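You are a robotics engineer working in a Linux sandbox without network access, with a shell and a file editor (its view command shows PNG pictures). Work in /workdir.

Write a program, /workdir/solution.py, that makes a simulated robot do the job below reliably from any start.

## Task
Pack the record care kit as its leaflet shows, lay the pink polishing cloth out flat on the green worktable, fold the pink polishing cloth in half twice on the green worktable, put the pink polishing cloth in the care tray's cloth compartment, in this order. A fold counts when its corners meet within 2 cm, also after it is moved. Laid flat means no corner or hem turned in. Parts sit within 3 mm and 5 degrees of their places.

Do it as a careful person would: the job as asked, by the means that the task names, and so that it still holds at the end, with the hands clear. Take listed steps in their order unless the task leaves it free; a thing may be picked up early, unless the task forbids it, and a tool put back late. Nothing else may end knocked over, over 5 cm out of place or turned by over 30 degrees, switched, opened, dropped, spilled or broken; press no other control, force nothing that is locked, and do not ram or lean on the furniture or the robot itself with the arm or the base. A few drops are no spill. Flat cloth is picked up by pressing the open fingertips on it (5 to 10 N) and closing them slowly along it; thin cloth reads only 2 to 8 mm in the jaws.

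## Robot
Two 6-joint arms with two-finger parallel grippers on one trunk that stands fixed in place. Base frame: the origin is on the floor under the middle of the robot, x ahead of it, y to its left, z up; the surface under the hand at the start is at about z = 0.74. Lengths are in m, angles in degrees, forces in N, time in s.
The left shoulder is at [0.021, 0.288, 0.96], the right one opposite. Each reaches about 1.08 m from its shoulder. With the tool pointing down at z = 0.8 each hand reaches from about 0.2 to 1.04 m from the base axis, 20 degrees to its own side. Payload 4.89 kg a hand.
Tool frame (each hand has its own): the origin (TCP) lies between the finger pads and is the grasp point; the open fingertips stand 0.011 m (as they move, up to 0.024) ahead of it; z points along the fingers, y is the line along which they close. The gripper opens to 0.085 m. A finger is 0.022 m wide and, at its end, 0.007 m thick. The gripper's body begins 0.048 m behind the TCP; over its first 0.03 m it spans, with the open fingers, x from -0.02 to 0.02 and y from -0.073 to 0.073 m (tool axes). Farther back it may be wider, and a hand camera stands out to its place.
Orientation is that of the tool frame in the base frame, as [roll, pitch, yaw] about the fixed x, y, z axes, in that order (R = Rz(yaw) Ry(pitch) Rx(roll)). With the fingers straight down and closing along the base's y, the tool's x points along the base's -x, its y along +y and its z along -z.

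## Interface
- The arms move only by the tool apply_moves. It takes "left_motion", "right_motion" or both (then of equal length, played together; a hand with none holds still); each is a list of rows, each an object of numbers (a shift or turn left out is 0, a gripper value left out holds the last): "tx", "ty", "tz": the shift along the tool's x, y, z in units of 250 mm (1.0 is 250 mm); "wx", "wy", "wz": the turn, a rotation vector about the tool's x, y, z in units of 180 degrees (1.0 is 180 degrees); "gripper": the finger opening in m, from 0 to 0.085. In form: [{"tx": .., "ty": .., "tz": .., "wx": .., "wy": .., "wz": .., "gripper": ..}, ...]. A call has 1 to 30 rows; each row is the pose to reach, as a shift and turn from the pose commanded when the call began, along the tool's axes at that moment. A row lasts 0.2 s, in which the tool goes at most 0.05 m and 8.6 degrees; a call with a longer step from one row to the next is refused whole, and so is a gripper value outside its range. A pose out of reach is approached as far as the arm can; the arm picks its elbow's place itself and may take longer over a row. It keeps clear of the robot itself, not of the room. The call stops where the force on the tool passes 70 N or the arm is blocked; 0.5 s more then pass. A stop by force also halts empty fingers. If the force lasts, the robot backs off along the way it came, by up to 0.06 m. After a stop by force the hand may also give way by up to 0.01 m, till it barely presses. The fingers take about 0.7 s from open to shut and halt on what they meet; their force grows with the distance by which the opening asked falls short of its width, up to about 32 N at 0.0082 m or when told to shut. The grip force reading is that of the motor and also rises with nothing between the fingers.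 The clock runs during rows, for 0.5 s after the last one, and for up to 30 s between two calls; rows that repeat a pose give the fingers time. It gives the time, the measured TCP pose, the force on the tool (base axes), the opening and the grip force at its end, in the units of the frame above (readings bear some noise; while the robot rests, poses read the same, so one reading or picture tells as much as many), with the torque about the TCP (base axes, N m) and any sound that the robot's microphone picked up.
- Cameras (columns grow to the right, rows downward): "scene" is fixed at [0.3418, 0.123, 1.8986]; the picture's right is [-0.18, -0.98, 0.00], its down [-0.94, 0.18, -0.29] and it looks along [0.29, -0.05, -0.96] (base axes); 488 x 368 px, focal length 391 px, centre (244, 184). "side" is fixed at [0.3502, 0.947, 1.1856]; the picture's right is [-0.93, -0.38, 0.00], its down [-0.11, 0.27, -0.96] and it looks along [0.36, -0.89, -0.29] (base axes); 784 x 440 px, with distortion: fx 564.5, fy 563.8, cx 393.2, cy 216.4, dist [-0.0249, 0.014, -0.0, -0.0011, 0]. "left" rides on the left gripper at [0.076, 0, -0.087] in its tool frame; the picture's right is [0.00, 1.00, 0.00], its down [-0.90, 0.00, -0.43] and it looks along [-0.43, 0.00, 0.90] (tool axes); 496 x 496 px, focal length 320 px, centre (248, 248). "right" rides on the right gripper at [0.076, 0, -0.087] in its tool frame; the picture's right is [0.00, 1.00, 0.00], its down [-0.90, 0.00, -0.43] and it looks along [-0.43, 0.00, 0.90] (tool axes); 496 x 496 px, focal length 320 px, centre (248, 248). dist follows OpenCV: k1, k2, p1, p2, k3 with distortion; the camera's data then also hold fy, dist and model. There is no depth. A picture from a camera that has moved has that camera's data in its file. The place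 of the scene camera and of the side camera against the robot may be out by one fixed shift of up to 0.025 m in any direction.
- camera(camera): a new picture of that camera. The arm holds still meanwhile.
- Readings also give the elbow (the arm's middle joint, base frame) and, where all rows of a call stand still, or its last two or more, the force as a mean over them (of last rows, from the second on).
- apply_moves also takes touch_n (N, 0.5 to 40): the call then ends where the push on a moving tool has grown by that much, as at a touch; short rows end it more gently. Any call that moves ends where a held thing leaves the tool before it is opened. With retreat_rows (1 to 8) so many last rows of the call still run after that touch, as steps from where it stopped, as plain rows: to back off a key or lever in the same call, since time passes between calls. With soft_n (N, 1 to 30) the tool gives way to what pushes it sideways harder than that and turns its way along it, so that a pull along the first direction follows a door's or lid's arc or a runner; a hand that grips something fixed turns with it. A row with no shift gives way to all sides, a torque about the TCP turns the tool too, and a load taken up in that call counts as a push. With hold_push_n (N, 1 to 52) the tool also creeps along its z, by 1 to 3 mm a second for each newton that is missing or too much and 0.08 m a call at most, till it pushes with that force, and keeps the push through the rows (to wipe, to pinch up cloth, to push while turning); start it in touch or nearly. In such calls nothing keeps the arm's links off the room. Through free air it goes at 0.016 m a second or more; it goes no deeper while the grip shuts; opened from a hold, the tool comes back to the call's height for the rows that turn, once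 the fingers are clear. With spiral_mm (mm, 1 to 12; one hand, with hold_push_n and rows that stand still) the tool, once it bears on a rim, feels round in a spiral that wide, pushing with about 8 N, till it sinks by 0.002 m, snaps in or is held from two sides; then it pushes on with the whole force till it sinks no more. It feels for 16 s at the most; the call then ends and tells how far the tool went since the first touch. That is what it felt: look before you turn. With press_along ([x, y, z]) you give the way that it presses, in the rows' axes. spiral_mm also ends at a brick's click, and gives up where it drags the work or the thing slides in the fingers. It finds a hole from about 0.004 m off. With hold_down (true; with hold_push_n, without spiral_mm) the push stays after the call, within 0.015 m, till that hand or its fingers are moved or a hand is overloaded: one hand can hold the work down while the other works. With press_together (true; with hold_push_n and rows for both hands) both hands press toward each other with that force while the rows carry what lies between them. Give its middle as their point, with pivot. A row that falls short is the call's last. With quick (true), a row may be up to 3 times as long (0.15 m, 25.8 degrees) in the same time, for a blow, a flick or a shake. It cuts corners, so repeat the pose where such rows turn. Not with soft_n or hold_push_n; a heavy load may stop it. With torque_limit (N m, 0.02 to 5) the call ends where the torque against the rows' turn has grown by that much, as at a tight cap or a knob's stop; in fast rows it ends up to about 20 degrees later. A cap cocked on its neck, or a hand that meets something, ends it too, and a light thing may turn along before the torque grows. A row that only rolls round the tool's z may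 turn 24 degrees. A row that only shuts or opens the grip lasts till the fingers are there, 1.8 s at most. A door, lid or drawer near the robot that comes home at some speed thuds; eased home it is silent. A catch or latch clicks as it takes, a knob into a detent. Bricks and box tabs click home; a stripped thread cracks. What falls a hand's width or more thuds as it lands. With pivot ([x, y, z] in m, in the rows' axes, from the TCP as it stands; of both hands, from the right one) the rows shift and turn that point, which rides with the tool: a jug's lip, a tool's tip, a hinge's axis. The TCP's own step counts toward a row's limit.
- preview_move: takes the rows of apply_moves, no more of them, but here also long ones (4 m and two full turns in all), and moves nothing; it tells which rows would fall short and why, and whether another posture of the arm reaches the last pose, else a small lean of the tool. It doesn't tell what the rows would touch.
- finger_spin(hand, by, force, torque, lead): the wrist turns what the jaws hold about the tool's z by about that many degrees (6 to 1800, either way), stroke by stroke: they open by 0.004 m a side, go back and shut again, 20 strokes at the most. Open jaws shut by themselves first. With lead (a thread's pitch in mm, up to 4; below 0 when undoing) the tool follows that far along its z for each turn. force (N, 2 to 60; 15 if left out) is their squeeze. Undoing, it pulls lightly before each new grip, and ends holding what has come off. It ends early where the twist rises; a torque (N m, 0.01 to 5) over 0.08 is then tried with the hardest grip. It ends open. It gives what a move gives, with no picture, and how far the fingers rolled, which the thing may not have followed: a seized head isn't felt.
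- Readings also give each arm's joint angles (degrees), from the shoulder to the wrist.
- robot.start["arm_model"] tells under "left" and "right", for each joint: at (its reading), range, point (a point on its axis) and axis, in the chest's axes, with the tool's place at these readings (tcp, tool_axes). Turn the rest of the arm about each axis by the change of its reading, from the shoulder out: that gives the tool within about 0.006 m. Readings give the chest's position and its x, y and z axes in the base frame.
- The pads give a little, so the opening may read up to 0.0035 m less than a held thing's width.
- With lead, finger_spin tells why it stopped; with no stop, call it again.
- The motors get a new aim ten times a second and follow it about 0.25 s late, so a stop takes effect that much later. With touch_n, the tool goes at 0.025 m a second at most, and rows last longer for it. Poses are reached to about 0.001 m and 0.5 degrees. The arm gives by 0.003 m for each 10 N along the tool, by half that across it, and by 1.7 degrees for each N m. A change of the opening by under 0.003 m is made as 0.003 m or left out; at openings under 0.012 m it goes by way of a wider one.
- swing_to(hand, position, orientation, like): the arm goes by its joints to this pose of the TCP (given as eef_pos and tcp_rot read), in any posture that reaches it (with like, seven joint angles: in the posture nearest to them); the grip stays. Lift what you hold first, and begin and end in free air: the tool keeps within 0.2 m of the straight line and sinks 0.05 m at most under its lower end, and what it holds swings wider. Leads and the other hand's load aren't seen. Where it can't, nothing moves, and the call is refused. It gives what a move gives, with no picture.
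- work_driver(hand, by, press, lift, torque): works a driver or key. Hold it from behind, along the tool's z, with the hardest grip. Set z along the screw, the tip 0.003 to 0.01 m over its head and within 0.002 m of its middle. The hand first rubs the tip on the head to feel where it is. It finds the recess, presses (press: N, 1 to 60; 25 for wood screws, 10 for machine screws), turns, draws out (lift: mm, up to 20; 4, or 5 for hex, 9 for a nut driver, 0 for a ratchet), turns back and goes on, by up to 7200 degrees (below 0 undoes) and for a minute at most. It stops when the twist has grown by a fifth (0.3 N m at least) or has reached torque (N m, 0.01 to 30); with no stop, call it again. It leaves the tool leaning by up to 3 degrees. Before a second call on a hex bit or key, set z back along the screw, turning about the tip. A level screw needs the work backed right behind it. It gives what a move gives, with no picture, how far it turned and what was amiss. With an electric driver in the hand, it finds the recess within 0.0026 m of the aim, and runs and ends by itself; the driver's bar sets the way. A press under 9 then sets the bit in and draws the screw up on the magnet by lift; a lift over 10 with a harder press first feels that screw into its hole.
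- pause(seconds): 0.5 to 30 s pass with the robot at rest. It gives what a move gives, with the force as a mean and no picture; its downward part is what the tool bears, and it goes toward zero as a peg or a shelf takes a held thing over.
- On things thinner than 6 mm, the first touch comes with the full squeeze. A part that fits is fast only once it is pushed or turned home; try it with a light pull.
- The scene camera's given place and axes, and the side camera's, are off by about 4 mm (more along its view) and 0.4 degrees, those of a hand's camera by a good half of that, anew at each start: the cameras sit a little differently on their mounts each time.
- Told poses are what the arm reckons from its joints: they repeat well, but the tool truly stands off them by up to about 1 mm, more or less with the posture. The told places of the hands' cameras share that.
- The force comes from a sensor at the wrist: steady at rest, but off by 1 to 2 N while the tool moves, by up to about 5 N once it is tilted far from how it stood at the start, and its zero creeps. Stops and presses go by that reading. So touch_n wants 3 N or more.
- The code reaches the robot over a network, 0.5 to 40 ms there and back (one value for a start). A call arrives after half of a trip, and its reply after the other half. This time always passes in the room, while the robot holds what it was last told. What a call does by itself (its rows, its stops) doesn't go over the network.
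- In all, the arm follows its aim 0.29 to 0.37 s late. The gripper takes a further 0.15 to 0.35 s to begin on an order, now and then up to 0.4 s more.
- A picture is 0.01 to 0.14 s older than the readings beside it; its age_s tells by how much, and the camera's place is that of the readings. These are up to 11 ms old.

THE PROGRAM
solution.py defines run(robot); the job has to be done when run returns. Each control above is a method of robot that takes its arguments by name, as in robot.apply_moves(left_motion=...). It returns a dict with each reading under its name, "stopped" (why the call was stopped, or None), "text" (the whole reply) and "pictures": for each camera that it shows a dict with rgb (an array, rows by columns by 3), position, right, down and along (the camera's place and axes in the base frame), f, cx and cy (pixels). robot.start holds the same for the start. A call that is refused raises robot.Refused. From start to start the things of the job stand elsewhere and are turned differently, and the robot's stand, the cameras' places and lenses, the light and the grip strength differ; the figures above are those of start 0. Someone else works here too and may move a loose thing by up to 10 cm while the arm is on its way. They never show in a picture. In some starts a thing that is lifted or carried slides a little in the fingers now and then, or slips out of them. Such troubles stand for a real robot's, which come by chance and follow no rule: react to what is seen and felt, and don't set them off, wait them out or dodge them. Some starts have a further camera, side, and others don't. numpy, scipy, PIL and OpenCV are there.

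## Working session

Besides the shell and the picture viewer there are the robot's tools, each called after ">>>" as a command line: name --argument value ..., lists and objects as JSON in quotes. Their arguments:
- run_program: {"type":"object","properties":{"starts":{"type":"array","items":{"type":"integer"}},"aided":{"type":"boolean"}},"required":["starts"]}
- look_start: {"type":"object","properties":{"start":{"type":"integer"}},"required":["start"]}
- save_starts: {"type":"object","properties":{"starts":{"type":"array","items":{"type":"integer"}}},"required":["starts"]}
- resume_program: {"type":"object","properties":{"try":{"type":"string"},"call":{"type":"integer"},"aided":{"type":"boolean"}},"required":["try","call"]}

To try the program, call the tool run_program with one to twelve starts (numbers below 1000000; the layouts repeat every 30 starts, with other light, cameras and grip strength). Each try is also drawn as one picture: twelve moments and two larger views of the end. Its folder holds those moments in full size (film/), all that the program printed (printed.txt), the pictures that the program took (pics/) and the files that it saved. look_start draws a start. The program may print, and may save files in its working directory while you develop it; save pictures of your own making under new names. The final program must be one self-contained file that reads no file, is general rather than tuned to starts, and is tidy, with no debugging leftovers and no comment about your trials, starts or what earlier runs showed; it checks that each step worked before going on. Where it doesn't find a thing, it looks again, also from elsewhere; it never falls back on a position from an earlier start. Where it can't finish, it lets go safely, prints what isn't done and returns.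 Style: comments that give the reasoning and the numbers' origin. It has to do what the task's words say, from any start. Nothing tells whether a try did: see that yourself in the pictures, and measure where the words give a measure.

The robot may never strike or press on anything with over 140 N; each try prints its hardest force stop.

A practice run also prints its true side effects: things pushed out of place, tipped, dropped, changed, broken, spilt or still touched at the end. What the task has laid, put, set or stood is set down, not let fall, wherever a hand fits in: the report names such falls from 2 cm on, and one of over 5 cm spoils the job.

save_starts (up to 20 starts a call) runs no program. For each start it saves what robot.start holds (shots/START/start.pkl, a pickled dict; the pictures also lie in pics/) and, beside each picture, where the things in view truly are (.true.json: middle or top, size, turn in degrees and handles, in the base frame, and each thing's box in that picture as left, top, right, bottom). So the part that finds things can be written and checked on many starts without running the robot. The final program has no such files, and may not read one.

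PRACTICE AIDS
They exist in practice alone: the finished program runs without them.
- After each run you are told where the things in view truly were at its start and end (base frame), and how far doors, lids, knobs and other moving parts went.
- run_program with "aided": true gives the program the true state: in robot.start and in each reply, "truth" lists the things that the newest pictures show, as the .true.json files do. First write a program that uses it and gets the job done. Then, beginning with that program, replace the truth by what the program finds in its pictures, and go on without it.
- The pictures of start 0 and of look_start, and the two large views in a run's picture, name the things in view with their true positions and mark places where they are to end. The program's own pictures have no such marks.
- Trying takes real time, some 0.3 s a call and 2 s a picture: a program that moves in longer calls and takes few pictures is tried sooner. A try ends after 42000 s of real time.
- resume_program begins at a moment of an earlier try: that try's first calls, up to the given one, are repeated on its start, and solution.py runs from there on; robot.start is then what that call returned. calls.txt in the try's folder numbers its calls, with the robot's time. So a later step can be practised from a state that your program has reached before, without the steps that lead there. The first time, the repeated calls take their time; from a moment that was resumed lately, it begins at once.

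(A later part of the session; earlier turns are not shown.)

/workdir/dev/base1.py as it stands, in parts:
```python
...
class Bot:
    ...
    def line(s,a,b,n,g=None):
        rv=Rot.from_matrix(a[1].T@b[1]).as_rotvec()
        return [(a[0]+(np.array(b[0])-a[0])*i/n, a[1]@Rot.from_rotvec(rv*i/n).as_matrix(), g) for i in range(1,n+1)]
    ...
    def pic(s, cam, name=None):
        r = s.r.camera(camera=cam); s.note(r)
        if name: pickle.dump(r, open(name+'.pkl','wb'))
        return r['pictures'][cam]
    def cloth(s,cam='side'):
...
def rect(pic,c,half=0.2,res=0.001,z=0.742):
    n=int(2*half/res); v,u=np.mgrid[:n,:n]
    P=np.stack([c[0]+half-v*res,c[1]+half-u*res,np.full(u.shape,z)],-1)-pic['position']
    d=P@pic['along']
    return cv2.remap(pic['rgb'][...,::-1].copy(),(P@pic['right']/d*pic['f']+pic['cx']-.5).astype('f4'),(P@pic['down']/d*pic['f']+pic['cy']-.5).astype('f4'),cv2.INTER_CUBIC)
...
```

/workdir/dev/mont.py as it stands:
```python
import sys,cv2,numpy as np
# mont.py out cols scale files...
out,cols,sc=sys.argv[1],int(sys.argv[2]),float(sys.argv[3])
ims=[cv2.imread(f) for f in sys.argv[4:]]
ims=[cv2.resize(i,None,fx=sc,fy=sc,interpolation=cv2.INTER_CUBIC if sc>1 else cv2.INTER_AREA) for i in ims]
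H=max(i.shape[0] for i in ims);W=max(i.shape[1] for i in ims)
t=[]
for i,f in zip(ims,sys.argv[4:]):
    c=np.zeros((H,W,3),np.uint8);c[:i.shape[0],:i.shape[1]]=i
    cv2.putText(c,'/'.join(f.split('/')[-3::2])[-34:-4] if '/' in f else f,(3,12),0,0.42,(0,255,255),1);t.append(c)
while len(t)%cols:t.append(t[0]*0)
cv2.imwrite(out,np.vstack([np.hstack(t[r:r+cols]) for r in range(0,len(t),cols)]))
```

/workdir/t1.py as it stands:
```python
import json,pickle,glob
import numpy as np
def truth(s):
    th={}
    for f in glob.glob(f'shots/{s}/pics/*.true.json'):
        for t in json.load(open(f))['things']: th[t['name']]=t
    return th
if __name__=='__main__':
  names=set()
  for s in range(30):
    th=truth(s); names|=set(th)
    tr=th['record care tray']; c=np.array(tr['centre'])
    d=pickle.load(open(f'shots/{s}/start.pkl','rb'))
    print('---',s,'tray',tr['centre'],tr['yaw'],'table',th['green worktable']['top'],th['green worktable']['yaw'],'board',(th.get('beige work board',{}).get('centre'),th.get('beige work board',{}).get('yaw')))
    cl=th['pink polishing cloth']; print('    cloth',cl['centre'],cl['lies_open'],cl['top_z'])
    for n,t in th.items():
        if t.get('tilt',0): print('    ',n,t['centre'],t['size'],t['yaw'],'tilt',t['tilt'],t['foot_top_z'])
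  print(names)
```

View /tmp/m.png

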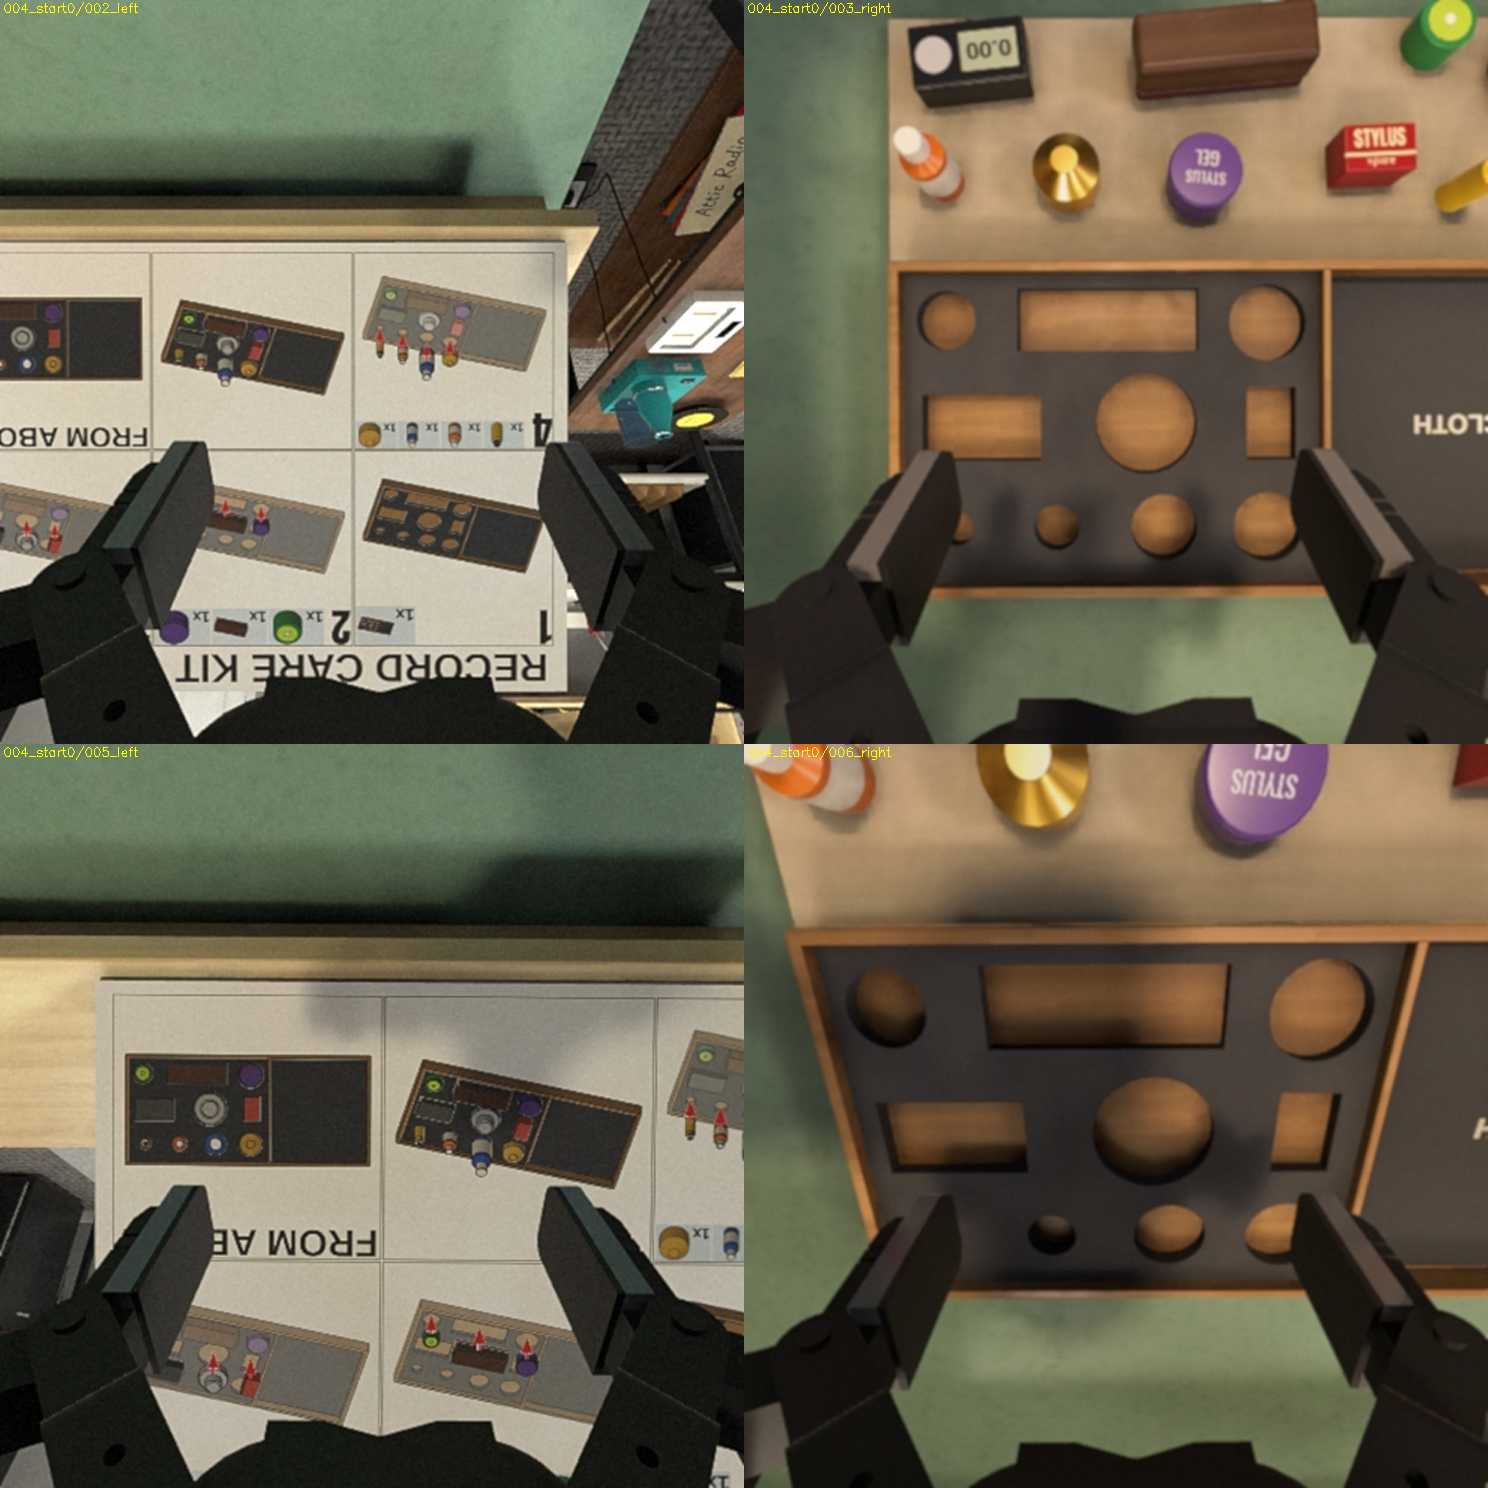

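```bash
cd /workdir; cat > dev/m1.py <<'E'
import pickle,numpy as np,cv2
def rect(pic,c,hx,hy,res,z):
    v,u=np.mgrid[:int(2*hx/res),:int(2*hy/res)]
    P=np.stack([c[0]+hx-(v+.5)*res,c[1]+hy-(u+.5)*res,np.full(u.shape,z)],-1)-pic['position']
    d=P@pic['along']
    return cv2.remap(pic['rgb'][...,::-1].copy(),(P@pic['right']/d*pic['f']+pic['cx']-.5).astype('f4'),(P@pic['down']/d*pic['f']+pic['cy']-.5).astype('f4'),cv2.INTER_CUBIC)
out=[]
for n in('tray1','tray2'):
    r=pickle.load(open(f'runs/004_start0/{n}.pkl','rb'))
    p=list(r['pictures'].values())[0]
    print({k:v for k,v in p.items() if k!='rgb'})
    print([t for t in r['truth'] if 'tray' in t['name']])
    row=[]
    for z in(0.755,0.767):
        im=rect(p,[0.677,-0.28],0.11,0.15,0.0004,z)
        for k in range(-10,11,2):
            y=int((0.11-k*0.01)/0.0004); cv2.line(im,(0,y),(12,y),(0,255,255)); cv2.putText(im,str(k*10),(14,y+4),0,.35,(0,255,255))
        for k in range(-14,15,2):
            x=int((0.15-k*0.01)/0.0004); cv2.line(im,(x,0),(x,12),(0,255,255)); cv2.putText(im,str(k*10-80),(x-10,24),0,.35,(0,255,255))
        row.append(im)
    out.append(np.hstack(row))
cv2.imwrite('/tmp/m.png',np.vstack(out))
E
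python dev/m1.py
```

```text
{'position': array([ 0.6447, -0.2802,  1.0401]), 'right': array([-0.002,  1.   ,  0.002]), 'down': array([0.9999, 0.002 , 0.0108]), 'along': array([ 0.0107,  0.002 , -0.9999]), 'f': 319.5, 'cx': 248.0, 'cy': 248.0, 'age_s': 0.109}
[{'name': 'record care tray', 'centre': [0.677, -0.2, 0.761], 'size': [0.42, 0.19, 0.024], 'yaw': -90.0, 'tilt': 0, 'foot_top_z': [0.749, 0.773]}, {'name': "care tray's cloth compartment", 'top': [0.677, -0.079, 0.755], 'size': [0.164, 0.176], 'yaw': -90.0}]
{'position': array([ 0.5721, -0.2788,  0.9679]), 'right': array([-7.0e-04,  1.0e+00, -4.7e-03]), 'down': array([0.905 , 0.0026, 0.4253]), 'along': array([ 0.4253, -0.004 , -0.905 ]), 'f': 319.5, 'cx': 248.0, 'cy': 248.0, 'age_s': 0.134}
[{'name': 'record care tray', 'centre': [0.677, -0.2, 0.761], 'size': [0.42, 0.19, 0.024], 'yaw': -90.0, 'tilt': 0, 'foot_top_z': [0.749, 0.773]}, {'name': "care tray's cloth compartment", 'top': [0.677, -0.079, 0.755], 'size': [0.164, 0.176], 'yaw': -90.0}]
```

View /tmp/m.png

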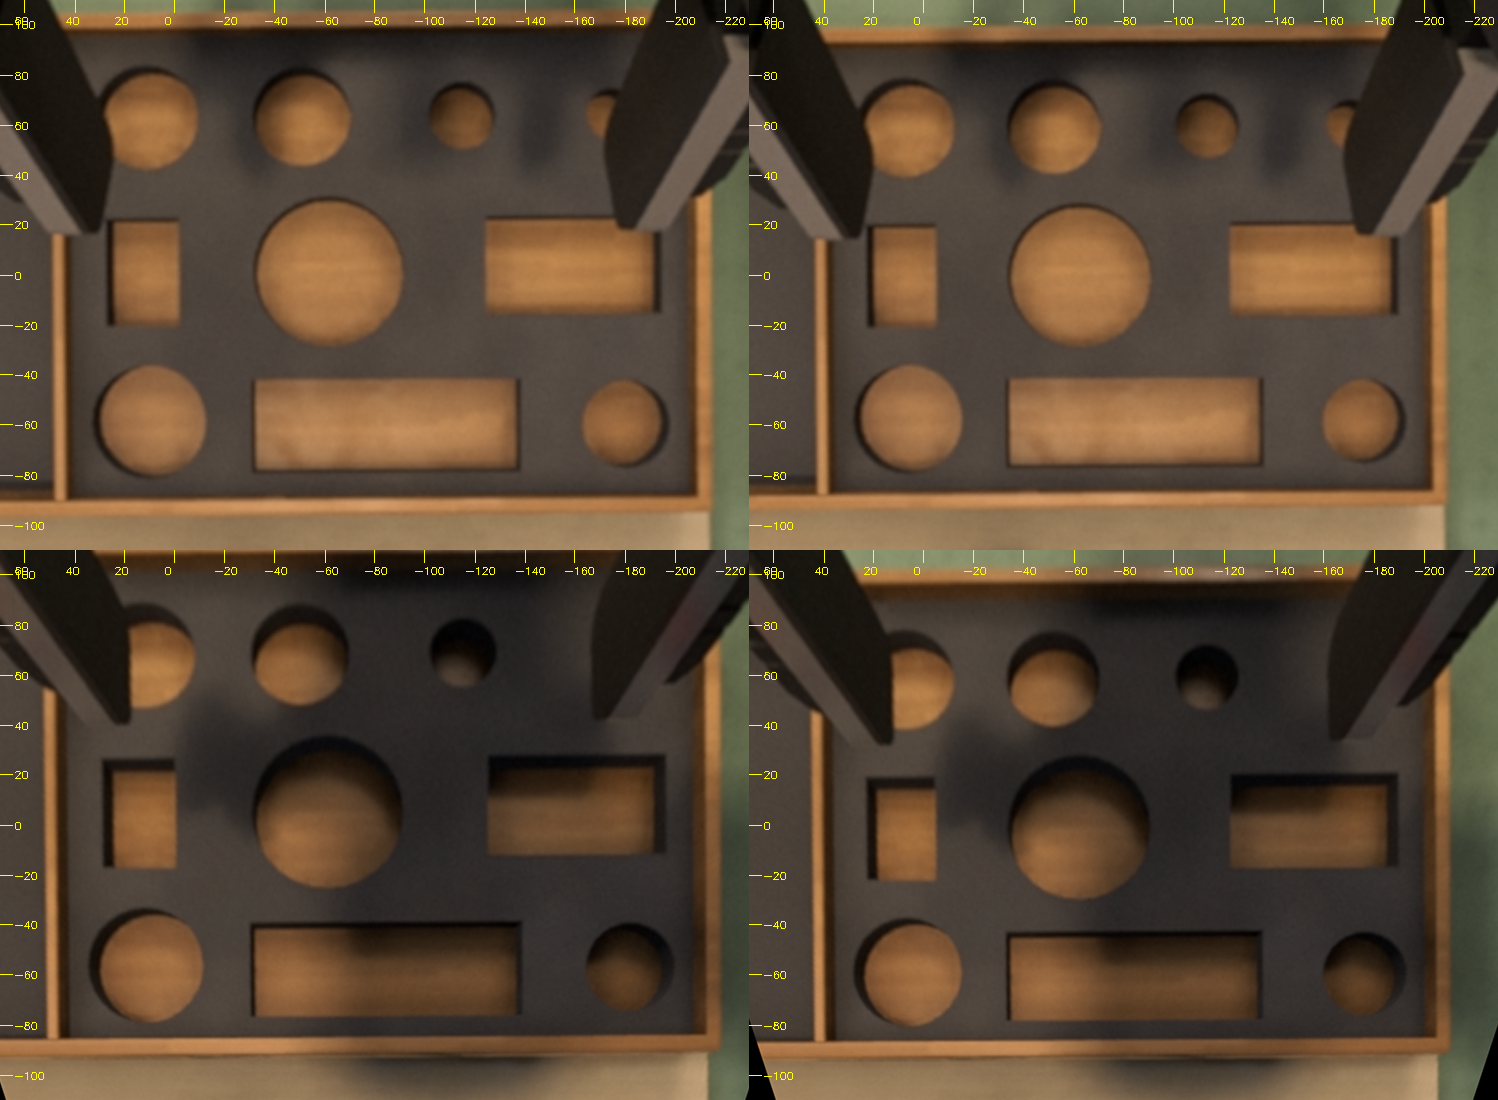

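```bash
cd /workdir; python dev/mont.py /tmp/m.png 4 0.9 $(for s in 1 2 3 4 5 8 12 16 21 23 26 28; do echo shots/$s/pics/000_right.png; done); python - <<'E'
from t1 import truth
for s in range(30):
    th=truth(s)
    for n,t in th.items():
        if t.get('tilt',0): print(s,{k:v for k,v in t.items() if k not in('box','size')})
E
```

```text
3 {'name': 'black stylus scale', 'centre': [0.461, -0.389, 0.757], 'yaw': 47.0, 'tilt': 10, 'foot_top_z': [0.74, 0.774]}
4 {'name': 'black stylus scale', 'centre': [0.377, -0.341, 0.756], 'yaw': 30.0, 'tilt': 10, 'foot_top_z': [0.74, 0.773]}
5 {'name': 'silver record weight', 'centre': [0.316, -0.002, 0.765], 'yaw': 1.0, 'tilt': 14, 'foot_top_z': [0.74, 0.791]}
6 {'name': 'black stylus scale', 'centre': [0.307, -0.431, 0.758], 'yaw': 145.0, 'tilt': 12, 'foot_top_z': [0.74, 0.776]}
7 {'name': 'green bubble level', 'centre': [0.421, -0.02, 0.757], 'yaw': 103.0, 'tilt': 27, 'foot_top_z': [0.738, 0.775]}
8 {'name': 'blue cleaner bottle', 'centre': [0.428, 0.098, 0.758], 'yaw': -180.0, 'tilt': 90, 'foot_top_z': [0.737, 0.778]}
8 {'name': 'silver record weight', 'centre': [0.322, -0.013, 0.766], 'yaw': 14.0, 'tilt': 17, 'foot_top_z': [0.738, 0.795]}
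8 {'name': 'black stylus scale', 'centre': [0.359, -0.427, 0.758], 'yaw': -156.0, 'tilt': 15, 'foot_top_z': [0.74, 0.777]}
8 {'name': 'green bubble level', 'centre': [0.32, -0.086, 0.756], 'yaw': -101.0, 'tilt': 24, 'foot_top_z': [0.739, 0.774]}
9 {'name': 'black stylus scale', 'centre': [0.38, -0.484, 0.757], 'yaw': 29.0, 'tilt': 12, 'foot_top_z': [0.74, 0.774]}
10 {'name': 'black stylus scale', 'centre': [0.419, -0.485, 0.757], 'yaw': -157.0, 'tilt': 12, 'foot_top_z': [0.74, 0.774]}
13 {'name': 'black stylus scale', 'centre': [0.408, -0.485, 0.756], 'yaw': 180.0, 'tilt': 17, 'foot_top_z': [0.74, 0.772]}
14 {'name': 'silver record weight', 'centre': [0.339, 0.038, 0.765], 'yaw': -123.0, 'tilt': 12, 'foot_top_z': [0.738, 0.791]}
15 {'name': 'black stylus scale', 'centre': [0.41, -0.469, 0.758], 'yaw': 39.0, 'tilt': 13, 'foot_top_z': [0.74, 0.777]}
15 {'name': 'green bubble level', 'centre': [0.371, -0.189, 0.757], 'yaw': -117.0, 'tilt': 26, 'foot_top_z': [0.737, 0.776]}
16 {'name': 'blue cleaner bottle', 'centre': [0.475, 0.09, 0.758], 'yaw': 4.0, 'tilt': 90, 'foot_top_z': [0.737, 0.779]}
18 {'name': 'silver record weight', 'centre': [0.357, 0.027, 0.767], 'yaw': 42.0, 'tilt': 18, 'foot_top_z': [0.736, 0.797]}
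18 {'name': 'black stylus scale', 'centre': [0.365, -0.433, 0.758], 'yaw': -65.0, 'tilt': 11, 'foot_top_z': [0.74, 0.775]}
19 {'name': 'silver record weight', 'centre': [0.371, 0.072, 0.766], 'yaw': -146.0, 'tilt': 16, 'foot_top_z': [0.737, 0.795]}
21 {'name': 'blue cleaner bottle', 'centre': [0.475, 0.14, 0.758], 'yaw': -178.0, 'tilt': 90, 'foot_top_z': [0.736, 0.78]}
21 {'name': 'green bubble level', 'centre': [0.418, -0.024, 0.756], 'yaw': -60.0, 'tilt': 22, 'foot_top_z': [0.738, 0.775]}
23 {'name': 'blue cleaner bottle', 'centre': [0.332, -0.013, 0.758], 'yaw': -179.0, 'tilt': 90, 'foot_top_z': [0.734, 0.782]}
24 {'name': 'black stylus scale', 'centre': [0.445, -0.481, 0.758], 'yaw': -64.0, 'tilt': 11, 'foot_top_z': [0.74, 0.776]}
24 {'name': 'green bubble level', 'centre': [0.369, -0.156, 0.756], 'yaw': 53.0, 'tilt': 23, 'foot_top_z': [0.737, 0.775]}
26 {'name': 'blue cleaner bottle', 'centre': [0.481, 0.044, 0.758], 'yaw': -3.0, 'tilt': 90, 'foot_top_z': [0.735, 0.781]}
26 {'name': 'green bubble level', 'centre': [0.319, -0.107, 0.756], 'yaw': -114.0, 'tilt': 23, 'foot_top_z': [0.738, 0.775]}
27 {'name': 'black stylus scale', 'centre': [0.415, -0.442, 0.756], 'yaw': -147.0, 'tilt': 10, 'foot_top_z': [0.74, 0.773]}
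27 {'name': 'green bubble level', 'centre': [0.373, -0.13, 0.757], 'yaw': -163.0, 'tilt': 32, 'foot_top_z': [0.738, 0.777]}
29 {'name': 'green bubble level', 'centre': [0.321, -0.199, 0.757], 'yaw': 116.0, 'tilt': 25, 'foot_top_z': [0.738, 0.776]}
```

View /tmp/m.png

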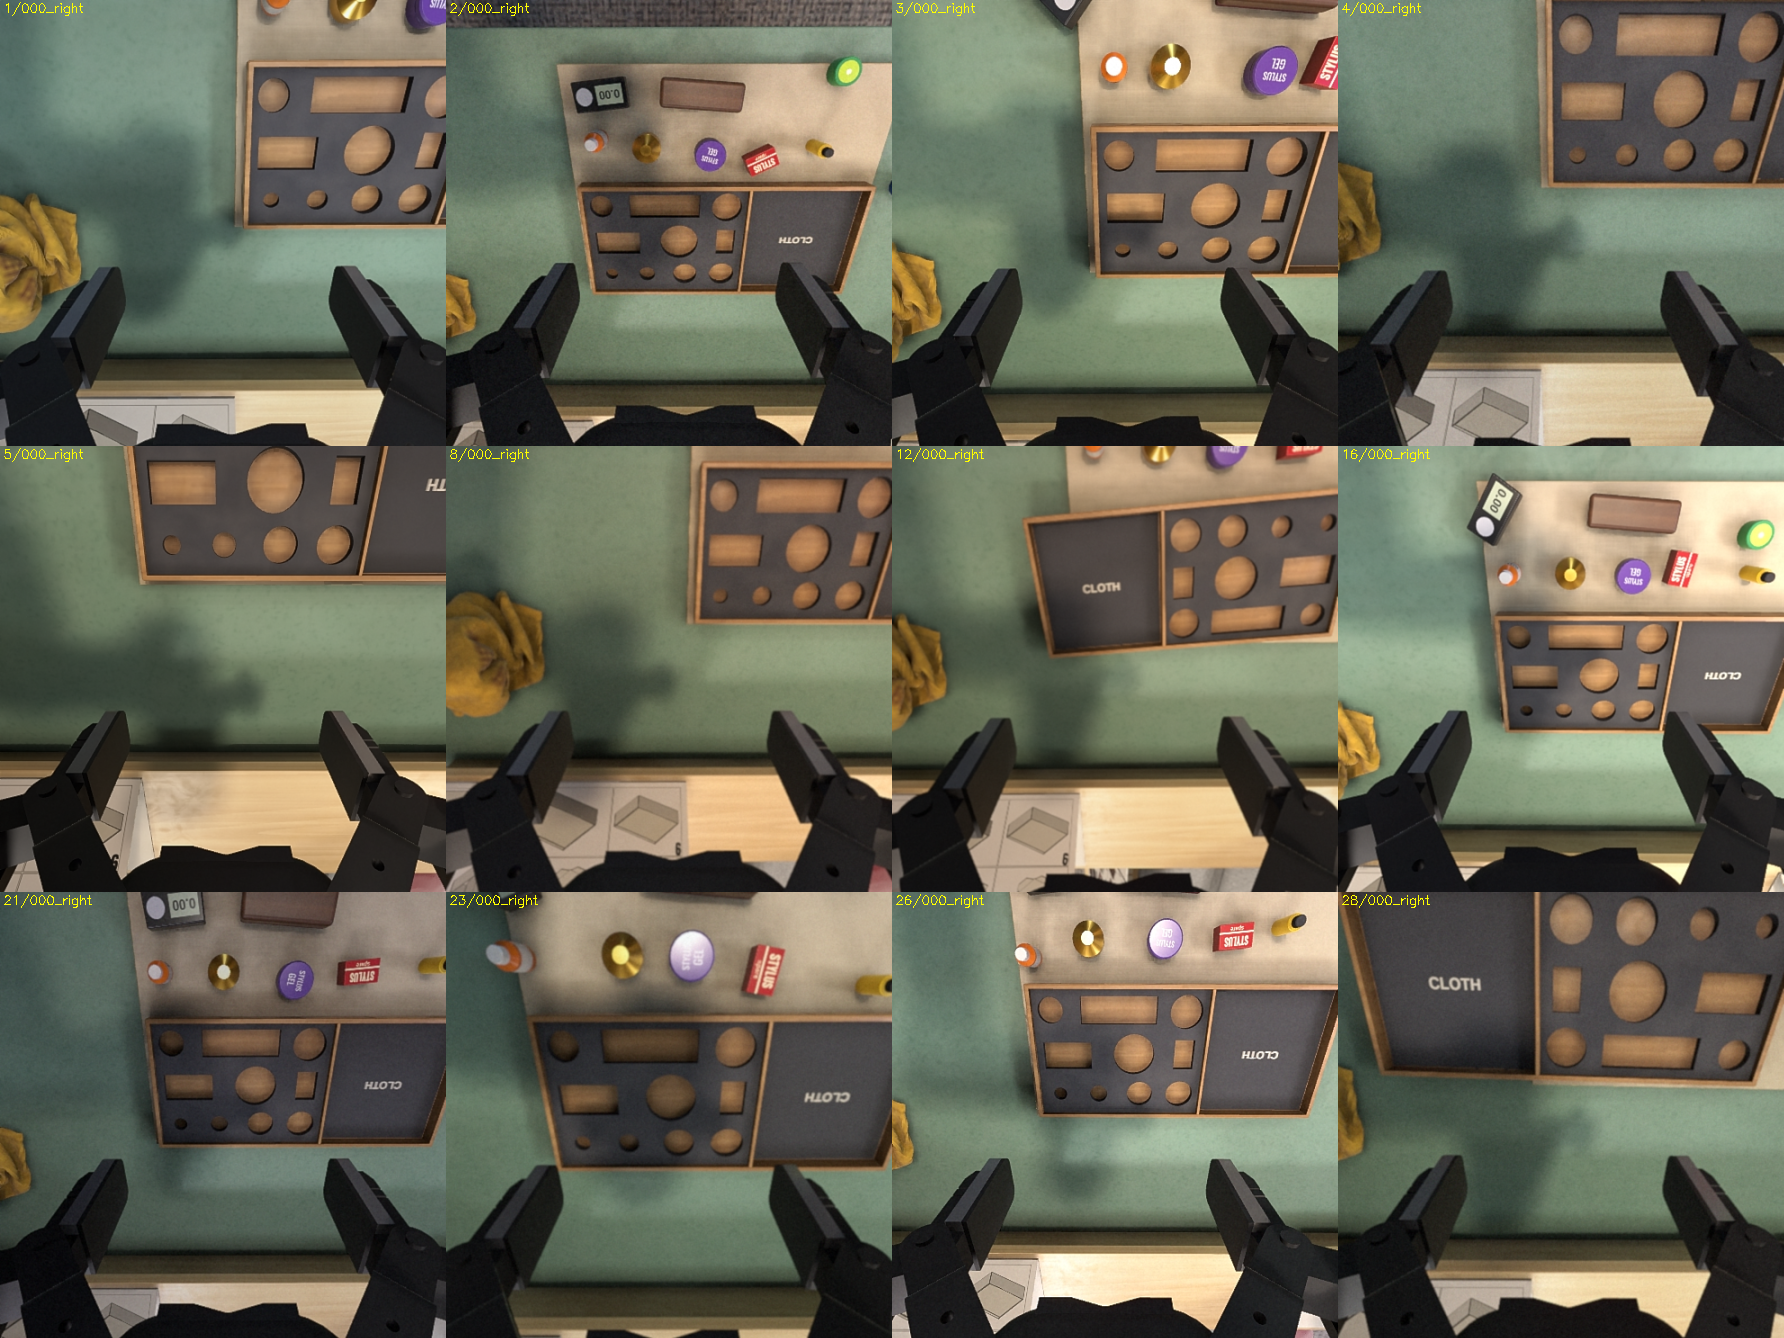

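```bash
cd /workdir; python dev/mont.py /tmp/m.png 2 1.6 runs/004_start0/pics/010_right.png runs/004_start0/pics/013_right.png runs/004_start0/pics/015_side.png shots/8/pics/000_side.png
```

```text
(no output)
```

View /tmp/m.png

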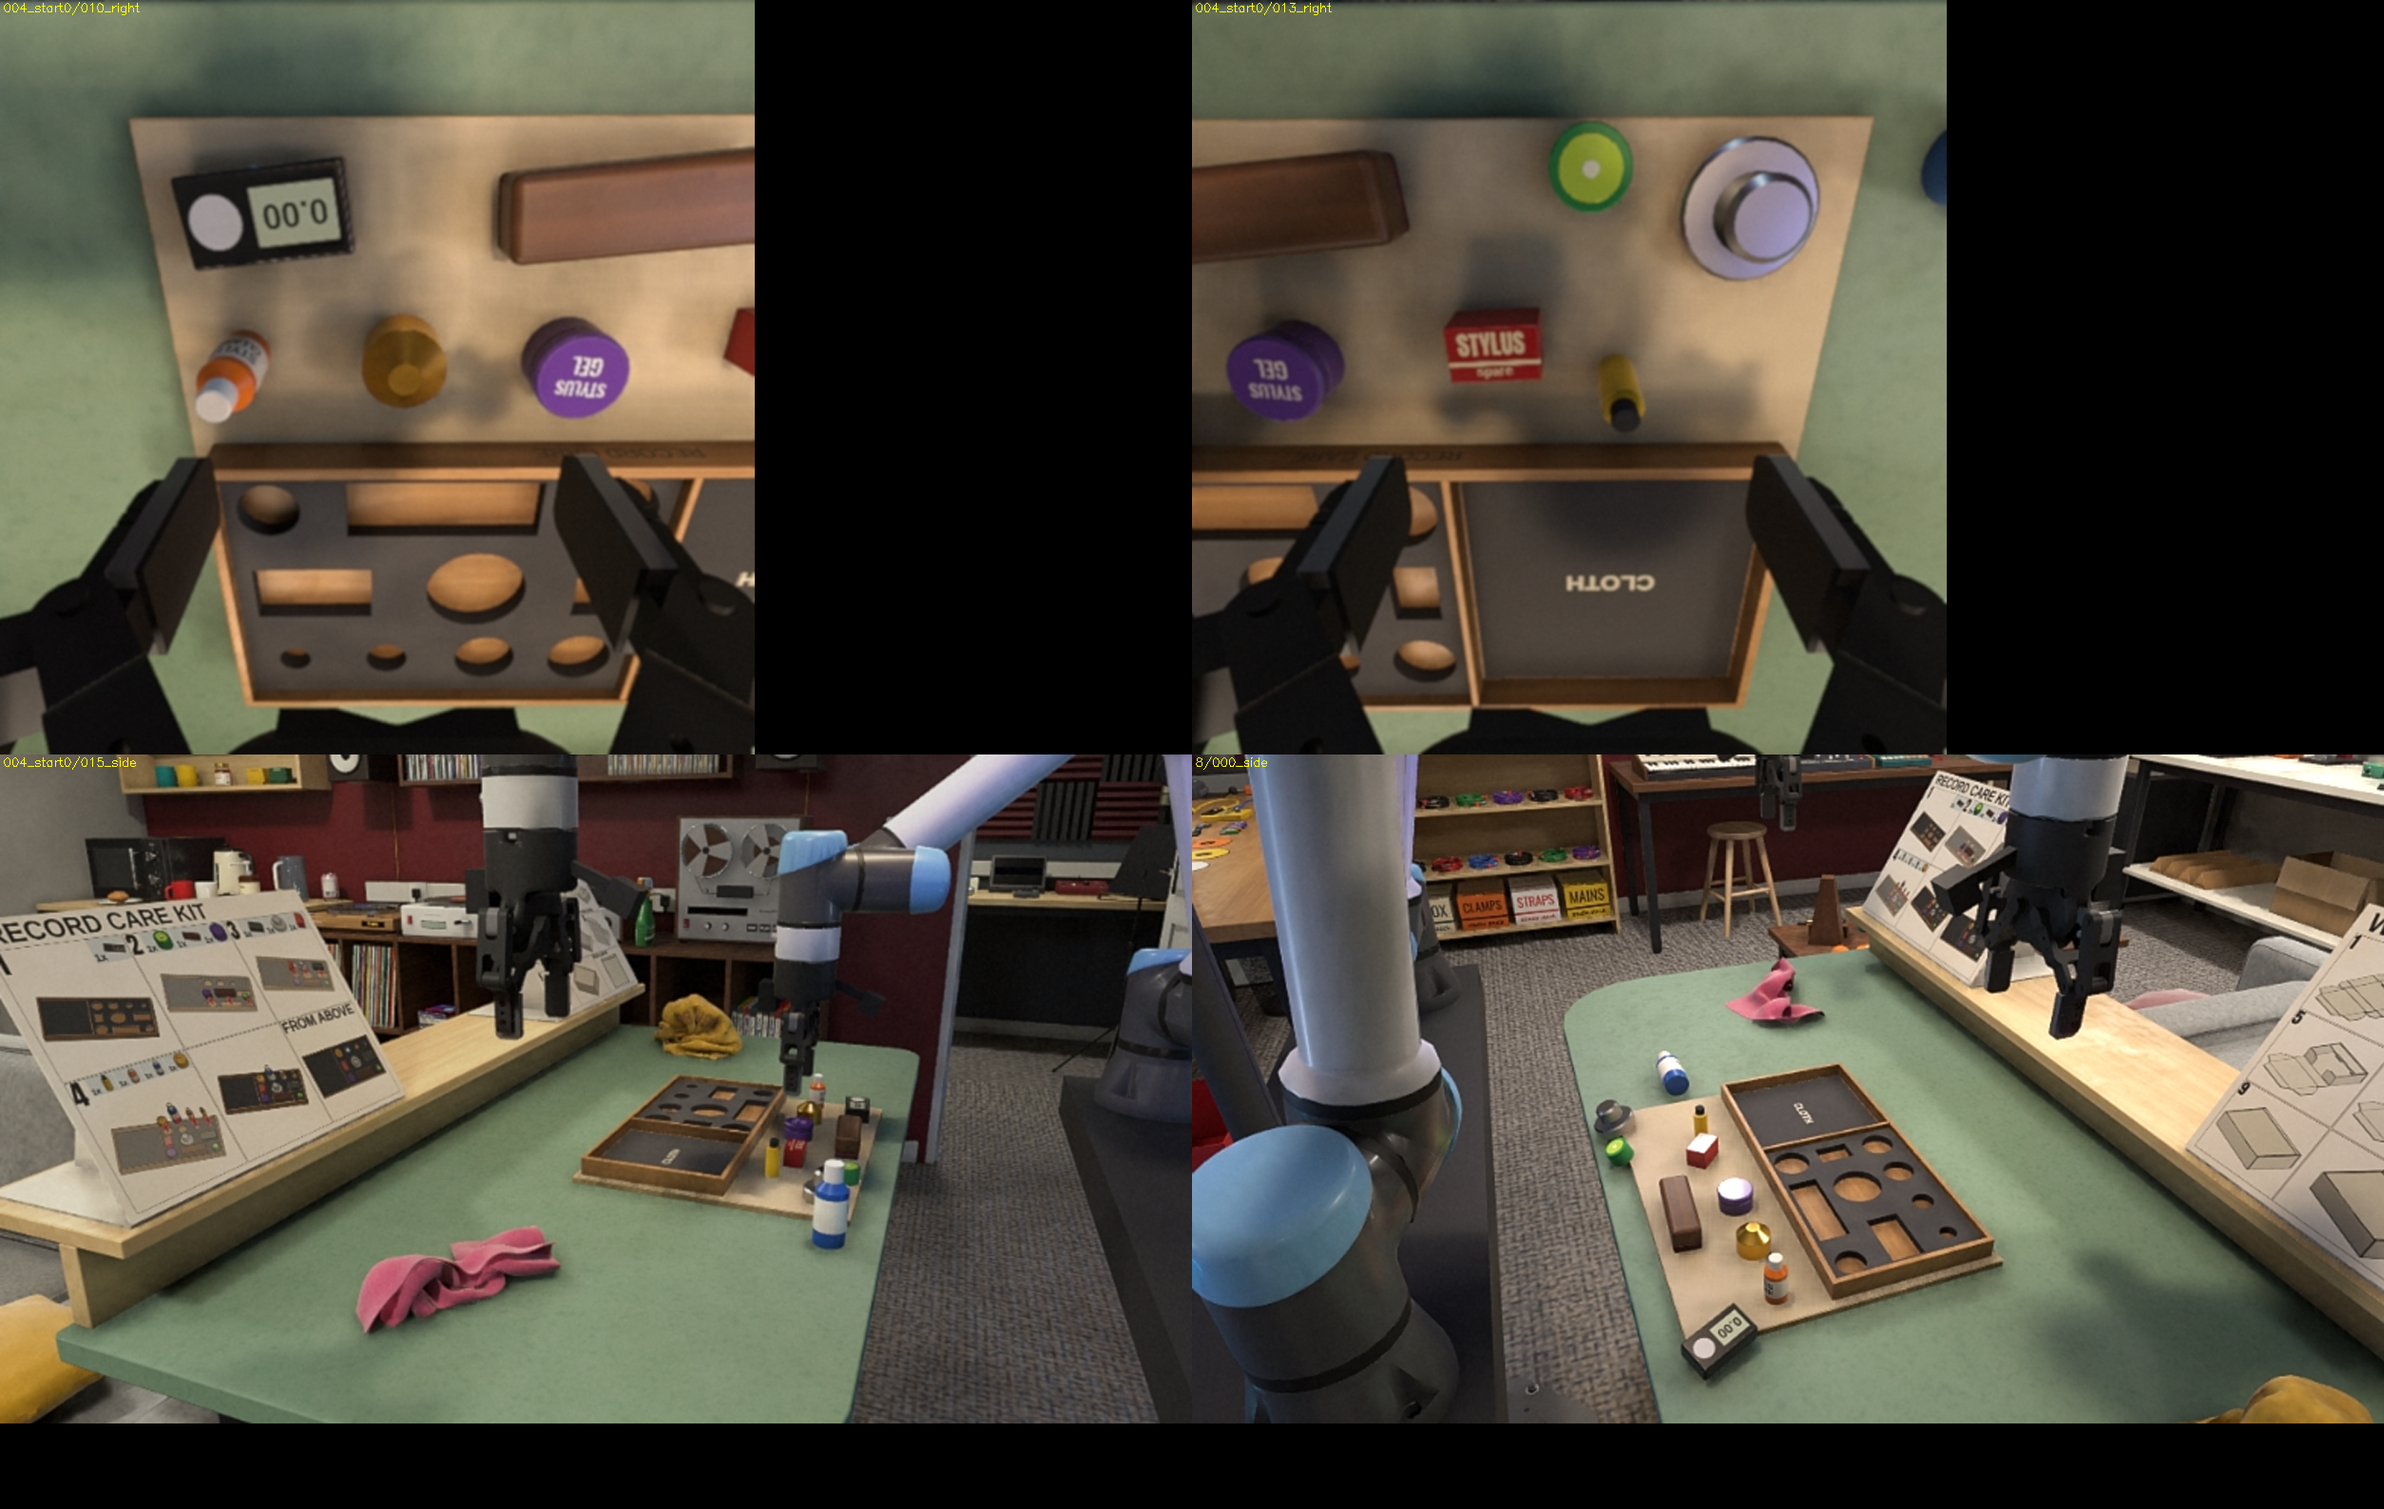

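```bash
cd /workdir; python - <<'E'
import pickle
d=pickle.load(open('shots/0/start.pkl','rb'))
print(d.keys())
for j in d['arm_model']['right']['joints'] if 'joints' in d['arm_model']['right'] else d['arm_model']['right'].items(): print(j)
print({k:v for k,v in d['arm_model']['right'].items() if k!='joints'})
r=pickle.load(open('runs/004_start0/tray1.pkl','rb')); print(r.keys(), r['text'])
E
cat runs/011_start18/log.txt | tail -22 | cut -c1-420
```

```text
dict_keys(['stopped', 'text', 'time', 'left_eef_pos', 'left_tcp_rot', 'left_ft_force', 'left_torque', 'left_finger_gap', 'left_grip_force', 'left_joint angles', 'left_elbow', 'right_eef_pos', 'right_tcp_rot', 'right_ft_force', 'right_torque', 'right_finger_gap', 'right_grip_force', 'right_joint angles', 'right_elbow', 'chest position', 'chest axes', 'pictures', 'arm_model'])
('at', [-3.64, 1.1, 0.0, 111.78, 113.0, 90.0, -3.71])
('range', [[-170.0, 170.0], [-95.0, 112.0], [0.0, 0.0], [2.0, 164.0], [-66.0, 273.0], [-170.0, 170.0], [-175.0, 175.0]])
('point', [[0.06, -0.42, 0.0], [0.0688, -0.2823, 0.0], [0.0688, -0.2823, 0.0], [0.0686, -0.4135, 0.4249], [0.429, -0.4364, 0.2725], [0.4371, -0.3097, 0.2725], [0.5371, -0.3161, 0.1727]])
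('axis', [[0.0, 0.0, 1.0], [0.0634, 0.998, 0.0], [0.0, 0.0, 0.0], [0.0634, 0.998, 0.0], [-0.0634, -0.998, 0.0], [-0.998, 0.0634, -0.002], [0.002, -0.0002, -1.0]])
('slides', [False, False, False, False, False, False, False])
('tcp', [0.5374, -0.3161, 0.0307])
('tool_axes', [[-1.0, -0.0013, -0.002], [-0.0013, 1.0, -0.0002], [0.002, -0.0002, -1.0]])
{'at': [-3.64, 1.1, 0.0, 111.78, 113.0, 90.0, -3.71], 'range': [[-170.0, 170.0], [-95.0, 112.0], [0.0, 0.0], [2.0, 164.0], [-66.0, 273.0], [-170.0, 170.0], [-175.0, 175.0]], 'point': [[0.06, -0.42, 0.0], [0.0688, -0.2823, 0.0], [0.0688, -0.2823, 0.0], [0.0686, -0.4135, 0.4249], [0.429, -0.4364, 0.2725], [0.4371, -0.3097, 0.2725], [0.5371, -0.3161, 0.1727]], 'axis': [[0.0, 0.0, 1.0], [0.0634, 0.998, 0.0], [0.0, 0.0, 0.0], [0.0634, 0.998, 0.0], [-0.0634, -0.998, 0.0], [-0.998, 0.0634, -0.002], [0.002, -0.0002, -1.0]], 'slides': [False, False, False, False, False, False, False], 'tcp': [0.5374, -0.3161, 0.0307], 'tool_axes': [[-1.0, -0.0013, -0.002], [-0.0013, 1.0, -0.0002], [0.002, -0.0002, -1.0]]}
dict_keys(['stopped', 'text', 'taken', 'truth', 'pictures']) taken
CLOTH [[0.378, 0.373, 0.742], [0.625, 0.381, 0.741], [0.631, 0.125, 0.741], [0.381, 0.146, 0.741]] 0.96 0.754 {}
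 mv 9 {} real 5.3 t 30.1 None [('l', [0.6198, 0.3746, 0.7954], [180.0, -0.2, -133.5], [-0.7, -0.4, 0.5], 0.05, 0.0), ('r', [0.6252, 0.1313, 0.7953], [180.0, -0.2, 133.2], [0.1, -0.7, 0.8], 0.05, 0.1)] []
 mv 4 {} real 4.6 t 31.5 None [('l', [0.6201, 0.3747, 0.7614], [-180.0, 0.0, -133.6], [-2.0, -0.2, 5.1], 0.05, 0.2), ('r', [0.6251, 0.1314, 0.7603], [-179.9, -0.1, 133.3], [0.4, 0.6, 1.7], 0.0504, 0.6)] []
 mv 2 {'hold_push_n': 6} real 17.8 t 34.0 None [('l', [0.6197, 0.3743, 0.7643], [180.0, 0.1, -133.5], [-0.5, 0.4, 6.0], 0.0016, 35.9), ('r', [0.625, 0.1314, 0.7632], [-179.9, -0.1, 133.3], [-0.4, -1.7, 7.3], 0.0016, 44.8)] []
CLOTH [[0.377, 0.377, 0.742], [0.617, 0.372, 0.741], [0.619, 0.138, 0.741], [0.382, 0.143, 0.741]] 0.91 0.757 {}
   REL left [ 4.  0. 23.] gap 0.0016
   REL right [ 9.  0. 22.] gap 0.0016
 mv 7 {} real 15.7 t 36.1 None [('l', [0.4695, 0.375, 0.8498], [180.0, 0.0, -133.5], [0.0, 0.1, 0.1], 0.0016, 35.8), ('r', [0.4719, 0.1316, 0.8486], [-179.8, -0.1, 80.6], [1.2, 0.9, -0.4], 0.0013, 44.9)] []
CLOTH [[0.374, 0.378, 0.741], [0.466, 0.373, 0.826], [0.474, 0.141, 0.826], [0.382, 0.143, 0.741]] 0.49 0.842 {}
 mv 5 {} real 16.9 t 37.6 None [('l', [0.3853, 0.3751, 0.7935], [180.0, 0.1, -133.5], [0.0, -0.3, 0.5], 0.0016, 35.4), ('r', [0.3878, 0.1315, 0.795], [-179.5, 0.1, 51.8], [0.1, 0.6, -0.1], 0.0013, 45.3)] []
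CLOTH [[0.372, 0.378, 0.741], [0.382, 0.372, 0.77], [0.395, 0.139, 0.772], [0.382, 0.143, 0.741]] 0.42 0.788 {}
 mv 1 {} real 17.7 t 39.0 None [('l', [0.3853, 0.375, 0.7934], [180.0, 0.1, -133.5], [0.2, -0.1, 0.3], 0.0203, 0.1), ('r', [0.3878, 0.1315, 0.7949], [-179.5, 0.1, 51.8], [0.1, 0.8, 0.5], 0.0203, 0.1)] []
CLOTH [[0.372, 0.381, 0.741], [0.339, 0.378, 0.763], [0.329, 0.137, 0.747], [0.379, 0.135, 0.741]] 0.56 0.763 {}
 mv 2 {} real 7.0 t 40.1 None [('l', [0.3846, 0.3748, 0.8376], [180.0, 0.1, -133.5], [-0.5, 0.2, -0.3], 0.0203, 0.0), ('r', [0.3875, 0.1313, 0.8393], [-179.5, 0.1, 51.8], [-0.1, 0.3, -0.5], 0.0203, 0.0)] []
 mv 17 {} real 15.7 t 44.1 None [('l', [0.5438, 0.2566, 0.9692], [-179.9, -15.2, 180.0], [-0.7, 0.5, -0.1], 0.0851, 0.0), ('r', [0.4429, -0.0933, 0.9497], [-179.8, 0.0, -179.9], [0.4, -0.1, -0.6], 0.0851, 0.0)] []
CLOTH [[0.372, 0.381, 0.741], [0.339, 0.378, 0.763], [0.329, 0.137, 0.748], [0.379, 0.135, 0.741]] 0.56 0.763 {}
```

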